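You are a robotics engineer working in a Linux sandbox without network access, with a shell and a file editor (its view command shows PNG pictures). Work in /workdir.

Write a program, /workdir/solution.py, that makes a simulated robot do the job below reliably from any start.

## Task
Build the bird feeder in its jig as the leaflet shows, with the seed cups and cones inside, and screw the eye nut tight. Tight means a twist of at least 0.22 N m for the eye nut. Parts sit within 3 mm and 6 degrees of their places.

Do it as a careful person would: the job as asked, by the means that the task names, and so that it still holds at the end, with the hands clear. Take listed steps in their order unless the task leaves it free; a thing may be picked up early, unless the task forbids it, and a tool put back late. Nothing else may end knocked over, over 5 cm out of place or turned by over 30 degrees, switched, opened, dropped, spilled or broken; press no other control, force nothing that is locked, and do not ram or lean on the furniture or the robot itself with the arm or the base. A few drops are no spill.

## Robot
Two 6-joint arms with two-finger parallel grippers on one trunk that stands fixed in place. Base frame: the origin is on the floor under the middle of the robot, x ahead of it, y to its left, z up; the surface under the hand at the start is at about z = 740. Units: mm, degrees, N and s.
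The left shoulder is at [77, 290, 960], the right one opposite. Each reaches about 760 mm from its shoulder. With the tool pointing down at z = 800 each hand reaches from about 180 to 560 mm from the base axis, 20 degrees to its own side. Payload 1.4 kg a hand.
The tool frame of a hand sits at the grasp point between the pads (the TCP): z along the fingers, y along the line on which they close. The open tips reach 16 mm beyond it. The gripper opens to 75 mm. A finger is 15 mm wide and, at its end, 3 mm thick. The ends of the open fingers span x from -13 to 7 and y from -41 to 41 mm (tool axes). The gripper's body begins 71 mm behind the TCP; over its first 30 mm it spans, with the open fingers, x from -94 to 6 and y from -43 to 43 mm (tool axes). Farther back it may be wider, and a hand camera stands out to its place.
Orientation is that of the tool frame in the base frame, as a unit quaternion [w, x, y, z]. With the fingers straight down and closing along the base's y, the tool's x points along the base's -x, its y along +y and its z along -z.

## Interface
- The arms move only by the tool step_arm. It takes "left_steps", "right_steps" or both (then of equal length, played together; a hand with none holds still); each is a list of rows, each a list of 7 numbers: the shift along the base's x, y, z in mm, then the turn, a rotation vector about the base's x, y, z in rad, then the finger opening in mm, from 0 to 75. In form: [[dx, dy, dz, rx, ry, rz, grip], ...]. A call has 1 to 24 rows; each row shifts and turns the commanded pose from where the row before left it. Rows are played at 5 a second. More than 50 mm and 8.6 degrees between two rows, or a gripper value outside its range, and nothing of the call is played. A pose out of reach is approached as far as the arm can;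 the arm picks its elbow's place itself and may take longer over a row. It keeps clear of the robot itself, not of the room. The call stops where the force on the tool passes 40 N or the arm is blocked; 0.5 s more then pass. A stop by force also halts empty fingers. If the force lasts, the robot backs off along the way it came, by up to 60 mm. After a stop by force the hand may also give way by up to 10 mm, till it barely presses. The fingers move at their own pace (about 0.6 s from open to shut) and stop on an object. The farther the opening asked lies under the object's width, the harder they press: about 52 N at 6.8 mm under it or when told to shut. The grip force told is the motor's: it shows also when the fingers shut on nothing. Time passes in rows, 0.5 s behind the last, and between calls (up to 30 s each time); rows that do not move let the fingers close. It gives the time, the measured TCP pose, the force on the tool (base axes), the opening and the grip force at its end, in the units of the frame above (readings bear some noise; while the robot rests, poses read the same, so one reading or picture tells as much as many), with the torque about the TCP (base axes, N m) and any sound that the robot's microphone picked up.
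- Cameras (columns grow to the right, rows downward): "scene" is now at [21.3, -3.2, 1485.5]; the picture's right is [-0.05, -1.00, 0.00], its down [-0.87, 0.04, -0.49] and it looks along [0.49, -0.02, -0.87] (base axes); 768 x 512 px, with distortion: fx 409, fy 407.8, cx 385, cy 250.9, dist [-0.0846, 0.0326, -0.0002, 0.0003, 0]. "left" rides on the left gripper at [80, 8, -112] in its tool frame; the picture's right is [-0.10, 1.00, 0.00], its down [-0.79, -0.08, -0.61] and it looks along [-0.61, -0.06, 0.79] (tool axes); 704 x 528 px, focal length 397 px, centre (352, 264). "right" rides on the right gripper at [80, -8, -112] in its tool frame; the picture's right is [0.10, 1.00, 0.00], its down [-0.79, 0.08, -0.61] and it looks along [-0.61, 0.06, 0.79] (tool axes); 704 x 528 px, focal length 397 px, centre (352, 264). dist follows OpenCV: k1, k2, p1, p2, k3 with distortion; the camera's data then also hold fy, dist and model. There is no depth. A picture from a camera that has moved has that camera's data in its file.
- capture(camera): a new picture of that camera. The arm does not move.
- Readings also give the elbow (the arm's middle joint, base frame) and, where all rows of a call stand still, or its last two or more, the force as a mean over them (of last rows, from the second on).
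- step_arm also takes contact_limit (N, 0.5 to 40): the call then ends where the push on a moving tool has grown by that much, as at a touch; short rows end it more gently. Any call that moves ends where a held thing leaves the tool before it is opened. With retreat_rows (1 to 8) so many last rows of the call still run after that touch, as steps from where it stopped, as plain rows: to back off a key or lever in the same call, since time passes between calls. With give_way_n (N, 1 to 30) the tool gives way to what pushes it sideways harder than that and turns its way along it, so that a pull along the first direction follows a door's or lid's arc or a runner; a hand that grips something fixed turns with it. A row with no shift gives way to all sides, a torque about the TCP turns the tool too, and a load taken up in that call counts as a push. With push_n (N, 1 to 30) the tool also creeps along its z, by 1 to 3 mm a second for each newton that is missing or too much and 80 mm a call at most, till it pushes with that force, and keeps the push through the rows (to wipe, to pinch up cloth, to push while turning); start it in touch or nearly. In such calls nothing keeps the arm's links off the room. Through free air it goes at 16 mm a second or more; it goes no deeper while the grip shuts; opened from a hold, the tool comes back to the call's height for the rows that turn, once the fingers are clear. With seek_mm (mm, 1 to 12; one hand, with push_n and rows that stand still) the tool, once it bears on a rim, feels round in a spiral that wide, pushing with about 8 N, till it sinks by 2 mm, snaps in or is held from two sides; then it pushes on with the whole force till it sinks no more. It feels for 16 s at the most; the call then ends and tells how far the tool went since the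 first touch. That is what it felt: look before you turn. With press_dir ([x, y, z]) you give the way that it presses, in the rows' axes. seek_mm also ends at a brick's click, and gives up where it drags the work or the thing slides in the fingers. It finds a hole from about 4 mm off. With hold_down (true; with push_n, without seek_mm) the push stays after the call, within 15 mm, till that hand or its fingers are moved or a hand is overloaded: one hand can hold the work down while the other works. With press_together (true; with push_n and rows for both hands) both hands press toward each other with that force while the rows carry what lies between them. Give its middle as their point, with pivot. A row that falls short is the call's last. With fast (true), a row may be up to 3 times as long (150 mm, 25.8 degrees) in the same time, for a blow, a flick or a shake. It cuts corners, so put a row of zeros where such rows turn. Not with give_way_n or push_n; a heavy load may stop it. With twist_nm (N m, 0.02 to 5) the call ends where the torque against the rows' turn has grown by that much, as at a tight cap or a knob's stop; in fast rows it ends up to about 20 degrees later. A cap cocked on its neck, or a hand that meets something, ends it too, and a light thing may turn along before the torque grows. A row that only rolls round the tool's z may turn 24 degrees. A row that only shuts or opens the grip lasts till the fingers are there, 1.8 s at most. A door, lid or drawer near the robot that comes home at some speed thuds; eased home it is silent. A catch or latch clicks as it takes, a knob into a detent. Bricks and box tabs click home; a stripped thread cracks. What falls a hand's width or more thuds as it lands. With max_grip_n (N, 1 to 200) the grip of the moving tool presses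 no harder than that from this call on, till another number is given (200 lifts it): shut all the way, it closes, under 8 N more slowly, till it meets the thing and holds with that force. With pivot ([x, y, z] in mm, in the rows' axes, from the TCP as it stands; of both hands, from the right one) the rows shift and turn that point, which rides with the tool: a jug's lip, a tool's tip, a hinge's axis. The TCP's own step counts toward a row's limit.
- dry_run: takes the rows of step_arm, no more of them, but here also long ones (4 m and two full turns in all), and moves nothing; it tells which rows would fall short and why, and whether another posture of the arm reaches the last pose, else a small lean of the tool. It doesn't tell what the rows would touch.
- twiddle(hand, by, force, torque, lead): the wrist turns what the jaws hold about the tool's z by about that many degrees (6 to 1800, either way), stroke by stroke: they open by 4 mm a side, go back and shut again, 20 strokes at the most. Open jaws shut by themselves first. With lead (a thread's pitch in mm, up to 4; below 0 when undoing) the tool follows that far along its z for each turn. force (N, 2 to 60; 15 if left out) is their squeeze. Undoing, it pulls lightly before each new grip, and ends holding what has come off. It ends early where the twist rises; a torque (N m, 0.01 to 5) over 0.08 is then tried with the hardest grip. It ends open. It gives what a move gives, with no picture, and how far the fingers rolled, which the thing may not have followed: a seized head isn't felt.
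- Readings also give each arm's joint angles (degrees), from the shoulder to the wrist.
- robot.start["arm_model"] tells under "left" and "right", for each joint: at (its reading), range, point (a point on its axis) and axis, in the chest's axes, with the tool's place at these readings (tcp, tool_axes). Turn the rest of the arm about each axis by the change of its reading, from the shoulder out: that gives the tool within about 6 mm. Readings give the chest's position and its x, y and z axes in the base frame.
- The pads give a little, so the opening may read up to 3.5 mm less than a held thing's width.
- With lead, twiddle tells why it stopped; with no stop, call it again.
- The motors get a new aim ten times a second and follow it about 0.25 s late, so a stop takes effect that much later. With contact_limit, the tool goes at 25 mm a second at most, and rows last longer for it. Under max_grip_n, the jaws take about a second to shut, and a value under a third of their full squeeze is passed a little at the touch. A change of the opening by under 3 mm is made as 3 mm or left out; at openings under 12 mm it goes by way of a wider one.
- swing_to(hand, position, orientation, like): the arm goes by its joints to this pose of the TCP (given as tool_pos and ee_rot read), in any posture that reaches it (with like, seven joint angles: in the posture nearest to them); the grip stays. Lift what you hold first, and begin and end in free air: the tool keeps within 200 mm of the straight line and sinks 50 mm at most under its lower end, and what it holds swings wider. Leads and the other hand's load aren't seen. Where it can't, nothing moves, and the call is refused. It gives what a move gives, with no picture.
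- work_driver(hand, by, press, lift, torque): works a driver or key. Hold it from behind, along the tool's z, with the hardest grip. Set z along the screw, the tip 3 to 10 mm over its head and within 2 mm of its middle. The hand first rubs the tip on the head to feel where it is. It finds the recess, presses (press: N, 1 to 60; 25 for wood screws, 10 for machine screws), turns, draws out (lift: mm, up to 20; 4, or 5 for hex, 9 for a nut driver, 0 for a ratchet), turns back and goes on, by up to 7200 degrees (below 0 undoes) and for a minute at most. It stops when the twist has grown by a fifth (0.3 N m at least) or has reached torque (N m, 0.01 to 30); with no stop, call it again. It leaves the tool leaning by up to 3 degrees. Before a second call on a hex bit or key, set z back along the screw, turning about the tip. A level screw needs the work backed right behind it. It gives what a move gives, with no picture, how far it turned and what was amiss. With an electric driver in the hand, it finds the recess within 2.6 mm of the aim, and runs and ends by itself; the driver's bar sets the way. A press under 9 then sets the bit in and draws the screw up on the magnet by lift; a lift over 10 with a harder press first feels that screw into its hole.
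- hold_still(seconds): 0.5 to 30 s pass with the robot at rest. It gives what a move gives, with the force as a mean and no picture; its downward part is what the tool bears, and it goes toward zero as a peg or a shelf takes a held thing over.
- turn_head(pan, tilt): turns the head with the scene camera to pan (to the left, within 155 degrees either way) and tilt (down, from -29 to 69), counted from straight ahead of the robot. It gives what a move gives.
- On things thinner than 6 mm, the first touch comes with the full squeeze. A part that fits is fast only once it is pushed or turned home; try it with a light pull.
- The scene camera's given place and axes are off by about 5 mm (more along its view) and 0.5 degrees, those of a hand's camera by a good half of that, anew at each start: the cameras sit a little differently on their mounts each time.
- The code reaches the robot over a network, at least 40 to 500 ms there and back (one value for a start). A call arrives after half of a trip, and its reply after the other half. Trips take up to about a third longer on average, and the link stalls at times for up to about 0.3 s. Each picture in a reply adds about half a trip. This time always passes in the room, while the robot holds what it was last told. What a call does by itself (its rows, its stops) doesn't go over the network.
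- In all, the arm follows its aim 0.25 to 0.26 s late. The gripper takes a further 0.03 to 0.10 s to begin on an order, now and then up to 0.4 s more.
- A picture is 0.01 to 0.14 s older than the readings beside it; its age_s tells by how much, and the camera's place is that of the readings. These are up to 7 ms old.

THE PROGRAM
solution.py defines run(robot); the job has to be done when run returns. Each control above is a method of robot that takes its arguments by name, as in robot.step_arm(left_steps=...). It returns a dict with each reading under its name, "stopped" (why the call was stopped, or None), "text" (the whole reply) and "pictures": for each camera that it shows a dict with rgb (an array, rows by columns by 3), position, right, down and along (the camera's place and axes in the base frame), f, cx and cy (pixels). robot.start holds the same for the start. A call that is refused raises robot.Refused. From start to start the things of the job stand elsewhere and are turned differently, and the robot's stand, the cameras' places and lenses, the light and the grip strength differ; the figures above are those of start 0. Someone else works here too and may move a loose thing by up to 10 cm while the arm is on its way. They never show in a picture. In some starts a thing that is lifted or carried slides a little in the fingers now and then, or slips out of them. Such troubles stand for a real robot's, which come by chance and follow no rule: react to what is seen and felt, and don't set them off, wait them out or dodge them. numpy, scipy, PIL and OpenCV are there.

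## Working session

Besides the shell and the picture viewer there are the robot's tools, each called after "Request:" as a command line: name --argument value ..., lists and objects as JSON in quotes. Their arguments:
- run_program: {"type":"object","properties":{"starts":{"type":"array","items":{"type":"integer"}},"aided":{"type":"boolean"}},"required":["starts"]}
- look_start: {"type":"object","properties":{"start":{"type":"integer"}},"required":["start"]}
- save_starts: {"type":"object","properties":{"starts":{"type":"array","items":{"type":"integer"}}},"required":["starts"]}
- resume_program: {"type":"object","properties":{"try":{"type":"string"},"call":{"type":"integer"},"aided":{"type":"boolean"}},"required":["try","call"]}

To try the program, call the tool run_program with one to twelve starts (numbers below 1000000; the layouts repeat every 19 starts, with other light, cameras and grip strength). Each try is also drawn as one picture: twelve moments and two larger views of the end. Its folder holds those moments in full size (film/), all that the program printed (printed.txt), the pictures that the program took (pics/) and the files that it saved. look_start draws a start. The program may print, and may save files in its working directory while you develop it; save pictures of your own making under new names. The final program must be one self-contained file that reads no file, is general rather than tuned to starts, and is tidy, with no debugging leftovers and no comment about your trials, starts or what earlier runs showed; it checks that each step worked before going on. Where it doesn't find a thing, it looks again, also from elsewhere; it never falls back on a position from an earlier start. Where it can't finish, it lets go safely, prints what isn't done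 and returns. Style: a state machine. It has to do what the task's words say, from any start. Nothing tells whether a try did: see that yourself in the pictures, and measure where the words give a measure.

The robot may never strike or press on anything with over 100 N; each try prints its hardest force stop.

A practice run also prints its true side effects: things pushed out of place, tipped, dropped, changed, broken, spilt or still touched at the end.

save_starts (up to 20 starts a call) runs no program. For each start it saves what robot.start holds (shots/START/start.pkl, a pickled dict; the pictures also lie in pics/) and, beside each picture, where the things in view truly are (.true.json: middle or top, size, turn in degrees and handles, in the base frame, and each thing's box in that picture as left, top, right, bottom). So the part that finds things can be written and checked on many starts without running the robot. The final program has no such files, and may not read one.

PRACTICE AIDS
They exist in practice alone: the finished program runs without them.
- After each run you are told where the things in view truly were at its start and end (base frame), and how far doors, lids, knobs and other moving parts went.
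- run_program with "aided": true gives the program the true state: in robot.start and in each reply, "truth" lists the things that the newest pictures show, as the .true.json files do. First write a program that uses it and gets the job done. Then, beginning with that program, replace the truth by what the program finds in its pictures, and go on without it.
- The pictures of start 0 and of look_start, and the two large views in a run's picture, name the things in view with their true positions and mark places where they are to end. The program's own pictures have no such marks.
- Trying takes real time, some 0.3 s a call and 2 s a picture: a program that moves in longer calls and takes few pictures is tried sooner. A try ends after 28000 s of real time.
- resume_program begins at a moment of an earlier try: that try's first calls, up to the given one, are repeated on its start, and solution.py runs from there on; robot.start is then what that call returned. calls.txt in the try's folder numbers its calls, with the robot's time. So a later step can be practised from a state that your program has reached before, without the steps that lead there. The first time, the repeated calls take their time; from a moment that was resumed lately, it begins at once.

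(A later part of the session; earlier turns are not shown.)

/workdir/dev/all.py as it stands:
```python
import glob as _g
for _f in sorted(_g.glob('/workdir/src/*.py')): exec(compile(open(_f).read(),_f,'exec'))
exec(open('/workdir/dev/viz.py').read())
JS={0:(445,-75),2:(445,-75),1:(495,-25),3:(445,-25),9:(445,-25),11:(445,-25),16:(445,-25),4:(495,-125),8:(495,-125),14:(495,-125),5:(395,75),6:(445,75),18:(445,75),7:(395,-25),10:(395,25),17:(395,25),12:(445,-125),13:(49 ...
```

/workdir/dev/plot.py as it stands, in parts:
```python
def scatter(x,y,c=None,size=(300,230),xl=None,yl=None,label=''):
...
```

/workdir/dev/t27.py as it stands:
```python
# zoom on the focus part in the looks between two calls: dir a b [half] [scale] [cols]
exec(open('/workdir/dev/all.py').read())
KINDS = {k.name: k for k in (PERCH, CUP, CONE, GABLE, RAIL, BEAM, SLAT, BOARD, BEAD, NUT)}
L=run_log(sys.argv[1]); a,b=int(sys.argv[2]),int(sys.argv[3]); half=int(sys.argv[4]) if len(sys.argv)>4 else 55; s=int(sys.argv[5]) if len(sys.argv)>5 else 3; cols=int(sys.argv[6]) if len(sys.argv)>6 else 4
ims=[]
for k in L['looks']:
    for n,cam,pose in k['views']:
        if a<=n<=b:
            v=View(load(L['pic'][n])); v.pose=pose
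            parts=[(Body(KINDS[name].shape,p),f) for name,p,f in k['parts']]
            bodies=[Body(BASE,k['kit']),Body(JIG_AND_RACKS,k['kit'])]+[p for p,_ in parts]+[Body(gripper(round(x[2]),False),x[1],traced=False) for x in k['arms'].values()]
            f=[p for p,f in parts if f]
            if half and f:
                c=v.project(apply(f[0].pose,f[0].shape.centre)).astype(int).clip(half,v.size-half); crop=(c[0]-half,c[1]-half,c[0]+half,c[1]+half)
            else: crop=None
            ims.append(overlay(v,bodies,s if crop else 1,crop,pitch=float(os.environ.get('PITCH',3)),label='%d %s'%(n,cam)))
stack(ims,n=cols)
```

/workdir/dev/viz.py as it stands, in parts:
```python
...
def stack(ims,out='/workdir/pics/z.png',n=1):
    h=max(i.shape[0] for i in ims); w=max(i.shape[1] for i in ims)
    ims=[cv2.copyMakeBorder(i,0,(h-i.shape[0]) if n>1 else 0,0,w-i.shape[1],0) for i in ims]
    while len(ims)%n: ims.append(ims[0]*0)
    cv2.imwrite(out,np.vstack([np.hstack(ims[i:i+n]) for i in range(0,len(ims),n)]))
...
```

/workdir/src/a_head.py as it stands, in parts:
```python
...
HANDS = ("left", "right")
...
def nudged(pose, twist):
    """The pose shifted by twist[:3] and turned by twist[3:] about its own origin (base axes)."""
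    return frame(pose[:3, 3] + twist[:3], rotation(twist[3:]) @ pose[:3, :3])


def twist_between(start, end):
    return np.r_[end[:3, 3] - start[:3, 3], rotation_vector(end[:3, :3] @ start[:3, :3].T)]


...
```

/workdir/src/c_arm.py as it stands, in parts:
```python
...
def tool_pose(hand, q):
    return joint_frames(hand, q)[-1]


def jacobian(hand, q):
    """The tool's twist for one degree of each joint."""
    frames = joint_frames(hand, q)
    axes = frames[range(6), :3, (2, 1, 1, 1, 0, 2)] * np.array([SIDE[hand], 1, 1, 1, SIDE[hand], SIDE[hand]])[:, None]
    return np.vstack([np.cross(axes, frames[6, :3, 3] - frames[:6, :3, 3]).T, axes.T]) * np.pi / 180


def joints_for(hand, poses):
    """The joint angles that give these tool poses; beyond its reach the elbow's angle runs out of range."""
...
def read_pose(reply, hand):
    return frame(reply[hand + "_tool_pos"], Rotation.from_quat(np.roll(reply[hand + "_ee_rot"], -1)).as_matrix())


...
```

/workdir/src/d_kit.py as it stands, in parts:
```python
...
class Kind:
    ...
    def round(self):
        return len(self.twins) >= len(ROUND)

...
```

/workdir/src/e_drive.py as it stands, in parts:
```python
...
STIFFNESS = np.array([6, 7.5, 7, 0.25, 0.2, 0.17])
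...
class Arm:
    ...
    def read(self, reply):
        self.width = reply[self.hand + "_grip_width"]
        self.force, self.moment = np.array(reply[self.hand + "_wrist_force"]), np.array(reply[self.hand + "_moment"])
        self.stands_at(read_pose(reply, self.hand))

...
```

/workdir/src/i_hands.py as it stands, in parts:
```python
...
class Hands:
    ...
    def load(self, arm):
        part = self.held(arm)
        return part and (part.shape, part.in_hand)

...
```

```bash
cd /workdir; export OMP_NUM_THREADS=1; cat > dev/t34.py <<'EOF'
# joint torques from the force reading against (command - reading)
exec(open('/workdir/dev/all.py').read()); exec(open('/workdir/dev/plot.py').read())
def series(d):
    L=pickle.load(open(d+'/log.pkl','rb')); out=[]; cmd={}
    for n,name,k,r in L['calls']:
        if 'left_tool_pos' not in r: continue
        for h in HANDS:
            if name=='step_arm' and h+'_steps' in k:
                rows=np.array(k[h+'_steps'])[:,:6]
                if h not in cmd or r['stopped']: cmd[h]=read_pose(r,h); continue
                c0=joints_for(h,cmd[h])
                for t in rows: cmd[h]=nudged(cmd[h],t)
                q=joints_for(h,read_pose(r,h)); c=joints_for(h,cmd[h])
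                glide=len(rows)>=12 and abs(rows[-1]).max()<1e-9 and np.linalg.norm(rows[-4,3:])>0.005 and abs(c-c0).max()<8
                tau=np.r_[np.array(r[h+'_wrist_force'])/1000,r[h+'_moment']]@jacobian(h,q)*57.3
                out.append(dict(n=n,h=h,glide=glide,q=q,c=c,e=q-c,tau=tau,dc=c-c0,F=np.array(r[h+'_wrist_force'])))
    return out
if __name__=='__main__':
    S=series(sys.argv[1]); h=sys.argv[2]; a,b=int(sys.argv[3]),int(sys.argv[4]); ims=[]
    S=[s for s in S if s['h']==h and a<=s['n']<=b]
    if len(sys.argv)>5:
        for s in S: print(s['n'],'G' if s['glide'] else 'm','dc',s['dc'],'e',s['e'],'tau/K',s['tau']/STIFFNESS)
    E=np.array([s['e'] for s in S]); T=np.array([s['tau'] for s in S]); G=np.array([s['glide'] for s in S]); DC=np.array([s['dc'] for s in S])
    stack([scatter(T[:,j],E[:,j],G,label='j%d e/tau'%(j+1)) for j in range(6)]+[scatter(DC[G,j],E[G,j],label='j%d e/dc'%(j+1)) for j in range(6)],n=6)
EOF
python3 dev/t34.py runs/022_start86 left 71 180 v | head -48
```

```text
71 m dc [ -0.25   1.84  14.65 -17.38   0.03  -1.54] e [-0.03 -0.21  0.08  0.07 -0.64 -0.11] tau/K [-0.03  0.    0.08  2.87  0.17 -0.27]
73 G dc [-0.01 -1.72  2.91 -1.39  0.04  1.72] e [-0.17 -0.46  0.88 -1.04 -0.45 -0.53] tau/K [-0.01 -0.05 -0.08 -1.9   0.03  0.24]
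74 G dc [ 0.05  0.06  0.1  -0.07  0.11 -0.03] e [-0.09 -0.37  0.49 -1.07 -0.29 -0.51] tau/K [ 0.05  0.04  0.13  3.89 -0.58 -0.2 ]
75 G dc [-0.02 -0.03  0.24 -0.01 -0.03 -0.01] e [-0.23 -0.9   1.68 -1.73 -0.38 -0.52] tau/K [ 0.02  0.07  0.13  3.22 -0.19 -0.39]
76 G dc [ 0.44 -2.16  4.29 -1.99  0.07  0.37] e [-0.1  -0.84  1.23 -1.98  0.28 -0.62] tau/K [ 0.04 -0.16 -0.14 -1.95 -0.6   0.34]
78 G dc [-0.05  1.33 -2.86  0.71 -0.16 -1.01] e [-0.05 -0.65  1.34 -1.27 -0.13 -0.6 ] tau/K [-0.03 -0.04 -0.06 -1.27  0.35  0.09]
80 G dc [-0.11 -0.1   0.22 -0.35  0.22  0.7 ] e [-0.09 -0.9   2.11 -1.58 -0.42 -0.65] tau/K [ 0.01 -0.15 -0.2  -3.81 -0.33  0.26]
81 G dc [-0.01  0.18 -0.48  0.15  0.1   0.03] e [-0.15 -0.52  0.67 -1.08 -0.38 -0.56] tau/K [-0.01  0.08  0.13  3.17  0.   -0.38]
82 G dc [ 0.03 -0.09  0.51 -0.2   0.03 -0.03] e [-0.15 -0.77  1.56 -1.22 -0.29 -0.48] tau/K [-0.05  0.02  0.02  0.23  0.56 -0.06]
83 G dc [ 0.39 -2.24  4.35 -2.22  0.01  0.32] e [-0.09 -0.96  1.84 -2.37  0.16 -0.55] tau/K [ 0.01 -0.27 -0.28 -4.22 -0.39  0.63]
85 G dc [-0.63  2.41 -4.89  2.3  -0.71 -0.28] e [-0.14 -0.71  0.93 -1.26 -0.03 -0.54] tau/K [ 0.    0.09  0.17  4.07  0.08 -0.32]
87 G dc [-0.22 -0.96  2.29 -1.32 -0.76 -0.24] e [-0.01 -0.66  0.78 -1.1  -0.11 -0.45] tau/K [-0.01  0.06  0.14  3.7  -0.01 -0.46]
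88 G dc [-0.06  0.07  0.11 -0.04 -0.01 -0.05] e [-0.09 -0.97  1.86 -1.4  -0.18 -0.41] tau/K [ 0.04 -0.25 -0.23 -2.86 -0.7   0.67]
89 G dc [ 0.01  0.18 -0.51  0.14  0.02 -0.04] e [-0.2  -1.04  1.84 -1.63 -0.19 -0.37] tau/K [-0.04  0.04  0.11  2.91  0.49 -0.59]
90 G dc [ 0.43 -2.15  4.22 -1.98  0.06  0.33] e [-0.11 -1.14  2.07 -2.63  0.24 -0.58] tau/K [-0.06  0.04  0.08  1.85  0.94 -0.84]
91 G dc [-0.01  3.31 -6.68  3.95  1.09 -0.14] e [-0.11 -1.07  2.26 -1.77 -0.37 -0.52] tau/K [ 0.   -0.23 -0.24 -3.74 -0.28  0.48]
93 G dc [ 0.64 -0.78  1.   -0.8   1.7  -0.34] e [-0.05 -0.7   0.97 -1.16 -0.36 -0.53] tau/K [-0.05  0.1   0.18  4.32  0.43 -0.71]
94 G dc [-0.04 -0.12  0.5  -0.24  0.04  0.02] e [-0.05 -0.61  1.02 -1.24 -0.26 -0.6 ] tau/K [-0.02  0.12  0.18  4.03  0.41 -0.74]
95 G dc [ 0.37 -2.39  4.66 -2.21  0.01  0.43] e [-0.11 -0.89  1.88 -2.74  0.27 -0.69] tau/K [-0.1  -0.14 -0.19 -3.73  1.11  0.09]
96 G dc [-0.79  1.57 -2.99  0.77 -1.37 -0.65] e [-0.04 -1.31  2.43 -2.01 -0.04 -0.52] tau/K [ 0.    0.11  0.16  3.12 -0.03 -0.41]
98 G dc [ 0.75  1.53 -2.86  2.15  2.42  1.13] e [-0.02 -1.23  2.49 -1.76 -0.19 -0.36] tau/K [ 0.03 -0.01  0.03  1.33 -0.23  0.  ]
99 G dc [-0.01  0.14 -0.3   0.03  0.03 -0.12] e [-0.2  -0.95  1.64 -1.68 -0.31 -0.58] tau/K [ 0.03  0.11  0.17  3.58 -0.48 -0.49]
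100 G dc [ 0.09 -0.09  0.31 -0.04  0.07  0.06] e [-0.05 -1.22  2.02 -1.72 -0.22 -0.39] tau/K [-0.02  0.09  0.17  3.96 -0.02 -0.44]
101 G dc [ 0.36 -2.24  4.53 -2.19  0.03  0.32] e [-0.04 -0.98  1.5  -1.95  0.16 -0.64] tau/K [ 0.01  0.14  0.18  3.4  -0.16 -0.34]
103 G dc [-0.91 -0.35  0.36 -1.84 -2.13 -1.48] e [-0.05 -1.09  2.01 -1.89 -0.05 -0.48] tau/K [ 0.01  0.11  0.18  3.77 -0.08 -0.36]
105 G dc [-0.14 -1.37  2.11 -1.51 -0.18  0.98] e [-0.01 -0.8   2.2  -1.66 -0.01 -0.41] tau/K [-0.06 -0.04 -0.13 -3.53  0.52  0.47]
106 G dc [-0.02 -0.04 -0.24 -0.01 -0.06 -0.03] e [-0.08 -0.95  2.2  -1.61 -0.15 -0.48] tau/K [ 0.07 -0.05 -0.12 -2.82 -0.76  0.65]
107 G dc [ 0.02  0.03 -0.11 -0.04  0.04  0.02] e [-0.11 -0.99  2.4  -1.93 -0.17 -0.52] tau/K [-0.03 -0.05 -0.12 -2.98  0.26  0.28]
108 G dc [ 0.41 -2.02  3.82 -1.75  0.09  0.42] e [-0.11 -0.7   1.91 -2.33  0.13 -0.59] tau/K [-0.04 -0.12 -0.21 -4.65  0.25  0.51]
110 G dc [-0.17  2.42 -4.49  2.11  0.26 -1.12] e [-0.09 -1.22  2.5  -1.95 -0.14 -0.52] tau/K [ 0.02  0.03  0.04  0.77 -0.09 -0.31]
112 G dc [ 1.16  2.51 -4.87  4.37  4.2   1.56] e [-0.15 -0.85  1.98 -1.46 -0.38 -0.6 ] tau/K [ 0.07 -0.03 -0.09 -2.35 -0.4   0.22]
113 G dc [ 0.44 -2.38  4.75 -2.36  0.19  0.41] e [-0.13 -1.27  3.01 -3.26  0.09 -0.58] tau/K [ 0.12 -0.14 -0.22 -4.52 -1.17  0.84]
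114 G dc [-1.59 -0.22  0.75 -2.52 -3.72 -1.13] e [-0.12 -0.96  2.21 -1.82 -0.15 -0.61] tau/K [-0.02  0.1   0.1   1.43  0.14 -0.35]
116 G dc [-0.18  0.67 -1.6   1.22 -0.53  0.11] e [-0.16 -0.96  2.12 -1.86 -0.26 -0.65] tau/K [-0.01 -0.03 -0.07 -1.7   0.15  0.26]
117 G dc [ 0.41 -2.08  4.14 -1.89  0.08  0.42] e [-0.17 -0.69  1.78 -2.09  0.09 -0.71] tau/K [ 0.02  0.05  0.1   2.37  0.01 -0.5 ]
119 G dc [-0.31  2.2  -4.28  2.04 -0.36 -1.44] e [-0.12 -0.82  1.84 -1.41 -0.15 -0.38] tau/K [-0.03 -0.07 -0.1  -1.98  0.29  0.37]
121 G dc [ 0.67  0.74 -1.86  1.82  2.18  1.36] e [-0.2  -1.02  2.3  -1.78 -0.38 -0.66] tau/K [ 0.02  0.14  0.15  2.44 -0.31 -0.26]
122 G dc [ 0.44 -2.1   4.15 -1.96  0.16  0.46] e [-0.22 -0.64  1.76 -2.22  0.13 -0.56] tau/K [ 0.02  0.06  0.07  1.3   0.14 -0.24]
123 G dc [-1.12  0.99 -1.48 -0.44 -1.79 -0.91] e [-0.19 -0.69  1.24 -1.42 -0.15 -0.52] tau/K [ 0.01  0.06  0.15  3.89  0.12 -0.56]
125 G dc [-0.37 -0.82  2.16 -1.66 -1.28 -0.22] e [-0.19 -0.98  2.13 -1.95 -0.24 -0.46] tau/K [ 0.07 -0.1  -0.07 -0.34 -0.84  0.31]
126 G dc [ 0.41 -1.85  3.6  -1.63  0.08  0.34] e [-0.14 -0.71  1.35 -1.96  0.12 -0.52] tau/K [-0.07  0.01  0.11  3.29  0.84 -0.92]
128 G dc [ 0.3   1.7  -3.74  1.79  1.22 -0.87] e [-0.19 -0.66  1.08 -1.48 -0.36 -0.38] tau/K [-0.12 -0.07 -0.02  0.65  1.05 -0.33]
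130 G dc [-0.55 -1.14  1.82 -1.07 -1.11  0.46] e [-0.12 -0.63  1.53 -1.41 -0.15 -0.43] tau/K [-0.01 -0.05 -0.07 -1.4   0.2   0.38]
131 G dc [-0.03 -0.03 -0.06 -0.08 -0.07 -0.01] e [-0.11 -0.67  1.66 -1.65 -0.16 -0.46] tau/K [ 0.03 -0.03 -0.03 -0.3  -0.33  0.19]
132 G dc [ 0.37 -1.95  3.65 -1.7   0.03  0.4 ] e [-0.11 -0.61  1.52 -2.25  0.26 -0.55] tau/K [ 0.01 -0.03 -0.05 -0.96 -0.06 -0.03]
134 G dc [ 0.19  2.73 -4.86  2.44  1.16 -0.89] e [-0.19 -0.73  1.85 -1.46 -0.42 -0.56] tau/K [ 0.06  0.02 -0.02 -1.03 -0.69  0.26]
136 G dc [ 0.48  0.49 -1.08  1.07  2.27  1.21] e [-0.2  -0.59  1.9  -1.7  -0.37 -0.63] tau/K [ 0.   -0.13 -0.18 -3.17  0.06  0.22]
137 G dc [ 0.02 -0.04 -0.07  0.08  0.04  0.03] e [-0.26 -0.59  1.65 -1.78 -0.33 -0.62] tau/K [ 0.    0.07  0.12  2.74  0.04 -0.33]Exception ignored on flushing sys.stdout:
BrokenPipeError: [Errno 32] Broken pipe
```

View /workdir/pics/z.png

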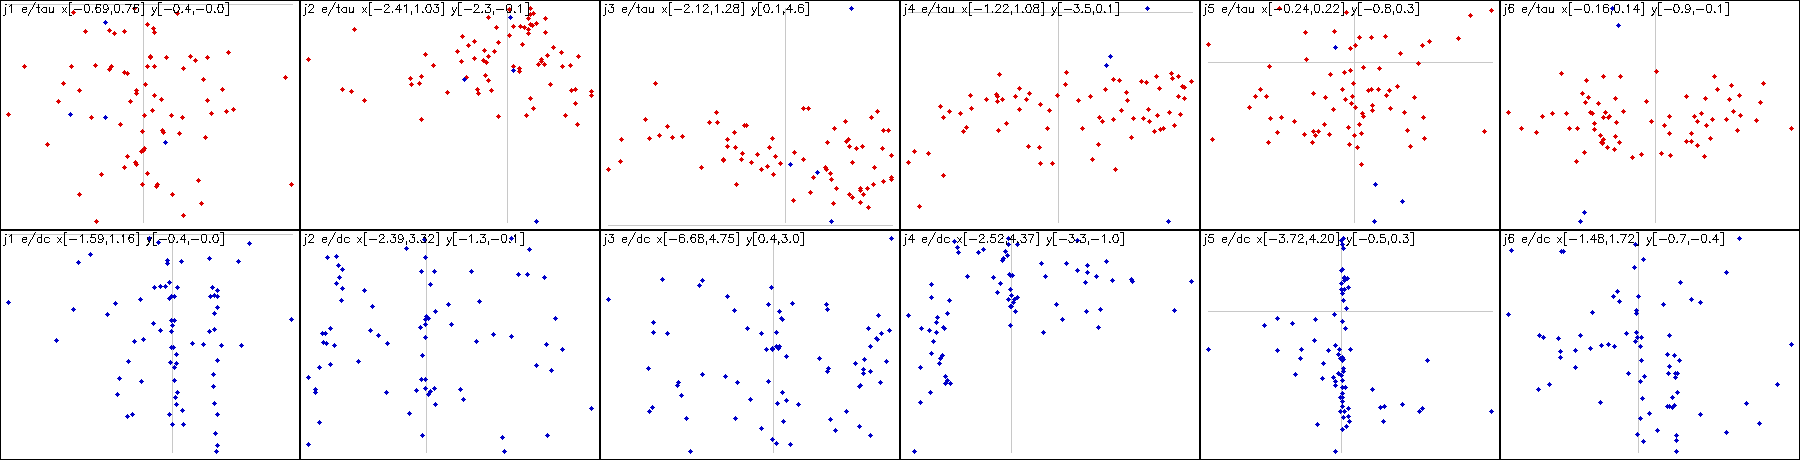

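```bash
cd /workdir; export OMP_NUM_THREADS=1; cat > dev/t35.py <<'EOF'
exec(open('/workdir/dev/all.py').read())
L=pickle.load(open(sys.argv[1]+'/log.pkl','rb')); h=sys.argv[2]; a,b=int(sys.argv[3]),int(sys.argv[4]); cmd=None
looks={n:k['arms'][cam][0] for k in L['looks'] for n,cam,_ in k['views'] if cam==h}
for n,name,k,r in L['calls']:
    if name=='step_arm' and h+'_steps' in k:
        rows=np.array(k[h+'_steps'])[:,:6]
        if cmd is None or r['stopped']: cmd=read_pose(r,h); continue
        for t in rows: cmd=nudged(cmd,t)
        if a<=n<=b: print(n,'%2d rows'%len(rows),'t %.1f'%r['time_s'],'cmd',cmd[:3,3].round(1),'err',(twist_between(cmd,read_pose(r,h))*[1,1,1,57,57,57]).round(1),'q',np.array(r[h+'_joint angles']),'F',np.array(r[h+'_wrist_force']),np.array(r[h+'_moment']))
    elif n in looks and a<=n<=b: print(n,'   look                            err',(twist_between(cmd,tool_pose(h,looks[n]))*[1,1,1,57,57,57]).round(1))
EOF
python3 dev/t35.py runs/022_start86 left 71 112; python3 - <<'EOF'
import pickle,numpy as np
np.set_printoptions(precision=2,suppress=True,linewidth=200)
L=pickle.load(open('/workdir/runs/022_start86/log.pkl','rb'))
for n,name,k,r in L['calls']:
    if n==81: a=np.array(k['left_steps']); a[:,3:6]*=57.3; print(np.cumsum(a[:,:6],0)); print(r['text'])
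EOF
```

```text
71 17 rows t 168.3 cmd [499.3  68.3 781.8] err [-0.8 -1.3  1.5 -0.6  0.2 -0.1] q [27.2 67.8  0.  43.3 64.  95.1 29. ] F [-2.3  1.6  1. ] [-0.01  0.03  0.03]
72    look                            err [-0.6 -1.1  1.7 -0.6  0.3 -0.2]
73 12 rows t 172.3 cmd [496.8  68.5 783.8] err [ 1.4 -0.1 -0.  -0.6 -0.3 -0.4] q [27.1 65.7  0.  47.3 61.4 95.3 30.3] F [ 1.8 -0.8  0.1] [-0.01  0.01  0.  ]
74 12 rows t 175.6 cmd [496.4  68.6 782.9] err [ 2.9 -1.1  0.8 -0.6 -0.7 -0.4] q [27.2 66.   0.  46.7 61.5 95.5 30.3] F [-3.8  1.2  0.9] [0.   0.   0.03]
75 12 rows t 179.0 cmd [495.6  69.2 782.2] err [ 1.9  0.3  0.2 -0.7 -0.6 -0.3] q [27.1 65.5  0.  48.  60.9 95.5 30.3] F [-3.1  1.4  0.1] [-0.02 -0.02  0.  ]
76 18 rows t 183.5 cmd [488.2  68.7 782. ] err [ 4.9 -0.2  1.3 -0.4 -1.5 -0.5] q [27.6 63.4  0.  51.9 58.6 96.2 30.6] F [ 1.5 -1.4  1.7] [-0.03 -0.01 -0.01]
77    look                            err [ 5.1  0.   1.3 -0.4 -1.4 -0.4]
78 13 rows t 187.7 cmd [494.6  66.  782.9] err [ 0.6  0.2 -0.4 -0.3 -0.4 -0.6] q [27.6 64.8  0.  49.4 59.9 95.6 29.6] F [ 1.3 -0.3  0.1] [ 0.01 -0.01  0.  ]
79    look                            err [ 0.5  0.5 -0.1 -0.3 -0.4 -0.5]
80 12 rows t 191.6 cmd [496.   66.6 782.7] err [-1.2  0.6 -1.5 -0.5 -0.1 -0.6] q [27.5 64.5  0.  50.2 59.3 95.6 30.3] F [ 3.8 -2.   1. ] [-0.01  0.1  -0.05]
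81 12 rows t 194.9 cmd [497.3  66.3 783.2] err [ 2.6 -0.7  1.4 -0.7 -0.6 -0.4] q [27.4 65.   0.  48.5 59.9 95.7 30.4] F [-2.9  1.6  0. ] [-0.02 -0.01  0.01]
82 12 rows t 198.3 cmd [496.   66.9 781.8] err [-0.1  0.9 -0.3 -0.4 -0.2 -0.3] q [27.4 64.6  0.  50.  59.3 95.8 30.4] F [ 0.2  0.6 -0.2] [0.02 0.03 0.02]
83 18 rows t 202.8 cmd [489.3  66.4 781.9] err [ 3.7 -0.1 -0.1 -0.5 -1.4 -0.4] q [27.9 62.4  0.  54.3 56.2 96.3 30.7] F [ 4.1 -2.3  2.6] [-0.01  0.09  0.  ]
84    look                            err [ 4.   0.1 -0.1 -0.5 -1.3 -0.4]
85 13 rows t 207.0 cmd [497.7  66.  782.7] err [ 3.   0.1  1.8 -0.4 -0.9 -0.4] q [27.2 65.   0.  48.4 59.7 95.3 30.4] F [-3.8  1.9  0.1] [ 0.01 -0.03  0.04]
86    look                            err [ 3.2  0.4  2.  -0.4 -0.8 -0.4]
87 13 rows t 211.2 cmd [494.9  67.2 781.1] err [ 2.3 -1.1  2.  -0.5 -0.8 -0.4] q [27.1 63.9  0.  50.9 58.3 94.5 30.3] F [-3.4  1.9  0.5] [-0.03 -0.02  0.01]
88 12 rows t 214.6 cmd [494.6  68.  780.1] err [-0.4  0.8  0.1 -0.3 -0.4 -0.3] q [27.  63.7  0.  52.  58.  94.5 30.2] F [ 3.  -2.2  2.9] [0.05 0.14 0.02]
89 12 rows t 217.8 cmd [495.8  67.4 780.7] err [ 1.3  0.9  0.8 -0.5 -0.7 -0.2] q [26.9 63.9  0.  51.4 58.  94.4 30.2] F [-2.4  1.9  0.5] [ 0.   -0.01 -0.01]
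90 18 rows t 222.3 cmd [488.3  67.  780.7] err [ 4.2  0.1  0.4 -0.5 -1.6 -0.4] q [27.4 61.6  0.  55.9 55.  94.9 30.4] F [-1.5  1.8  0. ] [ 0.01 -0.08 -0.06]
91 13 rows t 225.8 cmd [496.   66.8 781.5] err [-0.5  0.5 -0.8 -0.5 -0.3 -0.4] q [27.4 64.9  0.  49.6 59.7 95.4 30.3] F [ 3.7 -2.   2.2] [ 0.    0.07 -0.01]
92    look                            err [-0.3  0.9 -0.7 -0.6 -0.3 -0.4]
93 12 rows t 229.9 cmd [496.4  66.2 783.6] err [ 1.7 -1.2  1.6 -0.6 -0.6 -0.5] q [28.1 64.5  0.  49.4 59.4 97.2 30. ] F [-3.6  2.6  0. ] [-0.01  0.01  0.  ]
94 12 rows t 233.3 cmd [495.7  67.2 782.5] err [ 1.6 -0.8  0.6 -0.5 -0.6 -0.6] q [28.  64.5  0.  49.7 59.3 97.2 29.9] F [-3.6  2.3 -0.3] [ 0.01 -0.04 -0.02]
95 18 rows t 237.8 cmd [488.   67.4 782.6] err [ 4.9 -0.1 -0.9 -0.5 -1.6 -0.5] q [28.3 61.9  0.  55.1 55.7 97.8 30.3] F [ 4.  -0.7  0.8] [ 0.01  0.   -0.02]
96 13 rows t 241.2 cmd [495.7  67.  782.2] err [ 0.2  0.5  0.4 -0.4 -0.7 -0.5] q [27.6 63.1  0.  52.6 57.2 96.1 29.8] F [-2.9  1.5 -0.6] [-0.01 -0.01  0.  ]
97    look                            err [ 0.3  0.6  0.5 -0.3 -0.7 -0.4]
98 12 rows t 245.3 cmd [496.5  66.4 781.7] err [-1.3  0.5 -0.5 -0.3 -0.3 -0.4] q [28.4 64.6  0.  50.  59.4 98.3 30.9] F [-1.4  0.3  0.7] [ 0.01 -0.02  0.02]
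99 12 rows t 248.6 cmd [497.4  66.2 781.7] err [ 2.   0.3  0.8 -0.6 -0.7 -0.4] q [28.2 64.9  0.  49.2 59.3 98.3 30.8] F [-3.6  1.5 -0.4] [-0.05 -0.03 -0.02]
100 12 rows t 252.0 cmd [496.2  66.2 781.2] err [ 0.7 -0.3  1.4 -0.6 -0.7 -0.4] q [28.4 64.8  0.  49.3 59.6 98.4 30.9] F [-3.6  2.1  0. ] [-0.04 -0.01  0.02]
101 18 rows t 256.5 cmd [488.9  66.6 780.6] err [ 3.5 -0.5  1.5 -0.4 -1.3 -0.6] q [28.8 62.7  0.  53.6 57.  98.8 31. ] F [-3.4  1.7 -0.9] [-0.04 -0.06  0.01]
102    look                            err [ 3.6 -0.   1.6 -0.5 -1.3 -0.5]
103 13 rows t 260.9 cmd [495.8  65.8 781.7] err [ 1.   0.1  0.5 -0.4 -0.8 -0.4] q [27.9 62.2  0.  54.4 55.3 96.5 29.7] F [-3.5  1.7 -0.3] [ 0.   -0.01  0.02]
104    look                            err [ 1.   0.4  0.8 -0.5 -0.8 -0.4]
105 12 rows t 265.0 cmd [495.9  65.7 784. ] err [-1.8  1.4 -2.7 -0.1 -0.2 -0.4] q [27.8 61.2  0.  56.6 54.1 96.3 30.7] F [ 3.5 -1.1 -0.8] [-0.01  0.01  0.02]
106 12 rows t 268.4 cmd [497.1  65.1 785.4] err [-1.4  1.5 -1.5 -0.2 -0.2 -0.4] q [27.7 60.9  0.  56.5 54.  96.3 30.7] F [ 2.2 -2.2 -0.3] [0.01 0.02 0.01]
107 12 rows t 271.7 cmd [497.6  64.8 785.6] err [-1.   1.4 -2.1 -0.3 -0.4 -0.4] q [27.7 60.9  0.  56.6 53.7 96.3 30.7] F [ 2.8 -1.1 -0.4] [-0.01 -0.01 -0.01]
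108 18 rows t 276.2 cmd [490.3  64.7 786. ] err [ 2.2  0.7 -2.4 -0.3 -1.  -0.4] q [28.1 59.2  0.  59.9 51.5 96.6 31. ] F [ 4.4 -1.8  0.1] [-0.03  0.01 -0.01]
109    look                            err [ 2.5  1.1 -2.1 -0.4 -1.  -0.4]
110 13 rows t 280.5 cmd [497.8  64.1 785.1] err [-0.8  1.2 -0.6 -0.3 -0.5 -0.4] q [27.9 61.2  0.  55.9 54.2 96.6 29.9] F [-0.7  0.2 -0.2] [ 0.02  0.01 -0.04]
111    look                            err [-0.8  1.3 -0.4 -0.4 -0.4 -0.4]
112 12 rows t 284.5 cmd [497.7  65.5 785.3] err [-1.   1.2 -1.4 -0.4 -0.  -0.5] q [ 29.   63.8   0.   51.   58.6 100.5  31.4] F [ 1.8 -1.8 -0.4] [ 0.05 -0.01 -0.04]
[[-1.36  0.86 -1.01  0.95  0.22  0.66]
 [-1.05  0.98 -0.48 -0.2   0.83 -0.55]
 [ 3.02 -1.12  1.68 -0.82 -0.46 -0.5 ]
 [ 3.27 -1.36  1.44  0.15 -1.05  0.59]
 [-0.19  0.46 -0.41  0.68  0.05  0.55]
 [-0.38  0.62 -0.2  -0.16  0.56 -0.35]
 [ 2.49 -0.86  1.32 -0.59 -0.37 -0.31]
 [ 2.6  -0.99  1.13  0.08 -0.75  0.43]
 [ 0.34  0.19 -0.07  0.41 -0.02  0.39]
 [ 0.45  0.17  0.16 -0.1   0.2  -0.13]
 [ 1.28 -0.27  0.53 -0.03 -0.17  0.09]
 [ 1.28 -0.27  0.53 -0.03 -0.17  0.09]]
time_s: 194.9
left_tool_pos: [499.9, 65.6, 784.6]
left_ee_rot: [0.075, -0.029, 0.997, 0.015]
left_wrist_force: [-2.9, 1.6, 0.0]
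left_moment: [-0.02, -0.01, 0.01]
left_grip_width: 8.7
left_grasp_force: 52.6
left_joint angles: [27.4, 65.0, 0.0, 48.5, 59.9, 95.7, 30.4]
left_elbow: [289.9, 181.1, 1071.9]
right_tool_pos: [276.8, -449.6, 1012.3]
right_ee_rot: [0.011, 0.006, 1.0, -0.019]
right_wrist_force: [0.4, 0.6, 0.4]
right_moment: [-0.03, -0.02, 0.02]
right_grip_width: 14.1
right_grasp_force: 0.0
right_joint angles: [-29.2, 4.7, 0.0, 92.2, 81.0, 91.2, -28.6]
right_elbow: [95.9, -320.2, 1222.9]
left joints allow a turn about the tool's z of: [150.0, -80.0]
chest position: [-0.0, 0.0, 960.1]
chest axes: [[1.0, 0.0, 0.0], [0.0, 1.0, 0.0], [0.0, 0.0, 1.0]]
head pan, tilt: [3.4, 63.9]
```

```bash
cd /workdir; export OMP_NUM_THREADS=1; python3 dev/t27.py runs/022_start86 72 86 90 4 3
```

```text
(no output)
```

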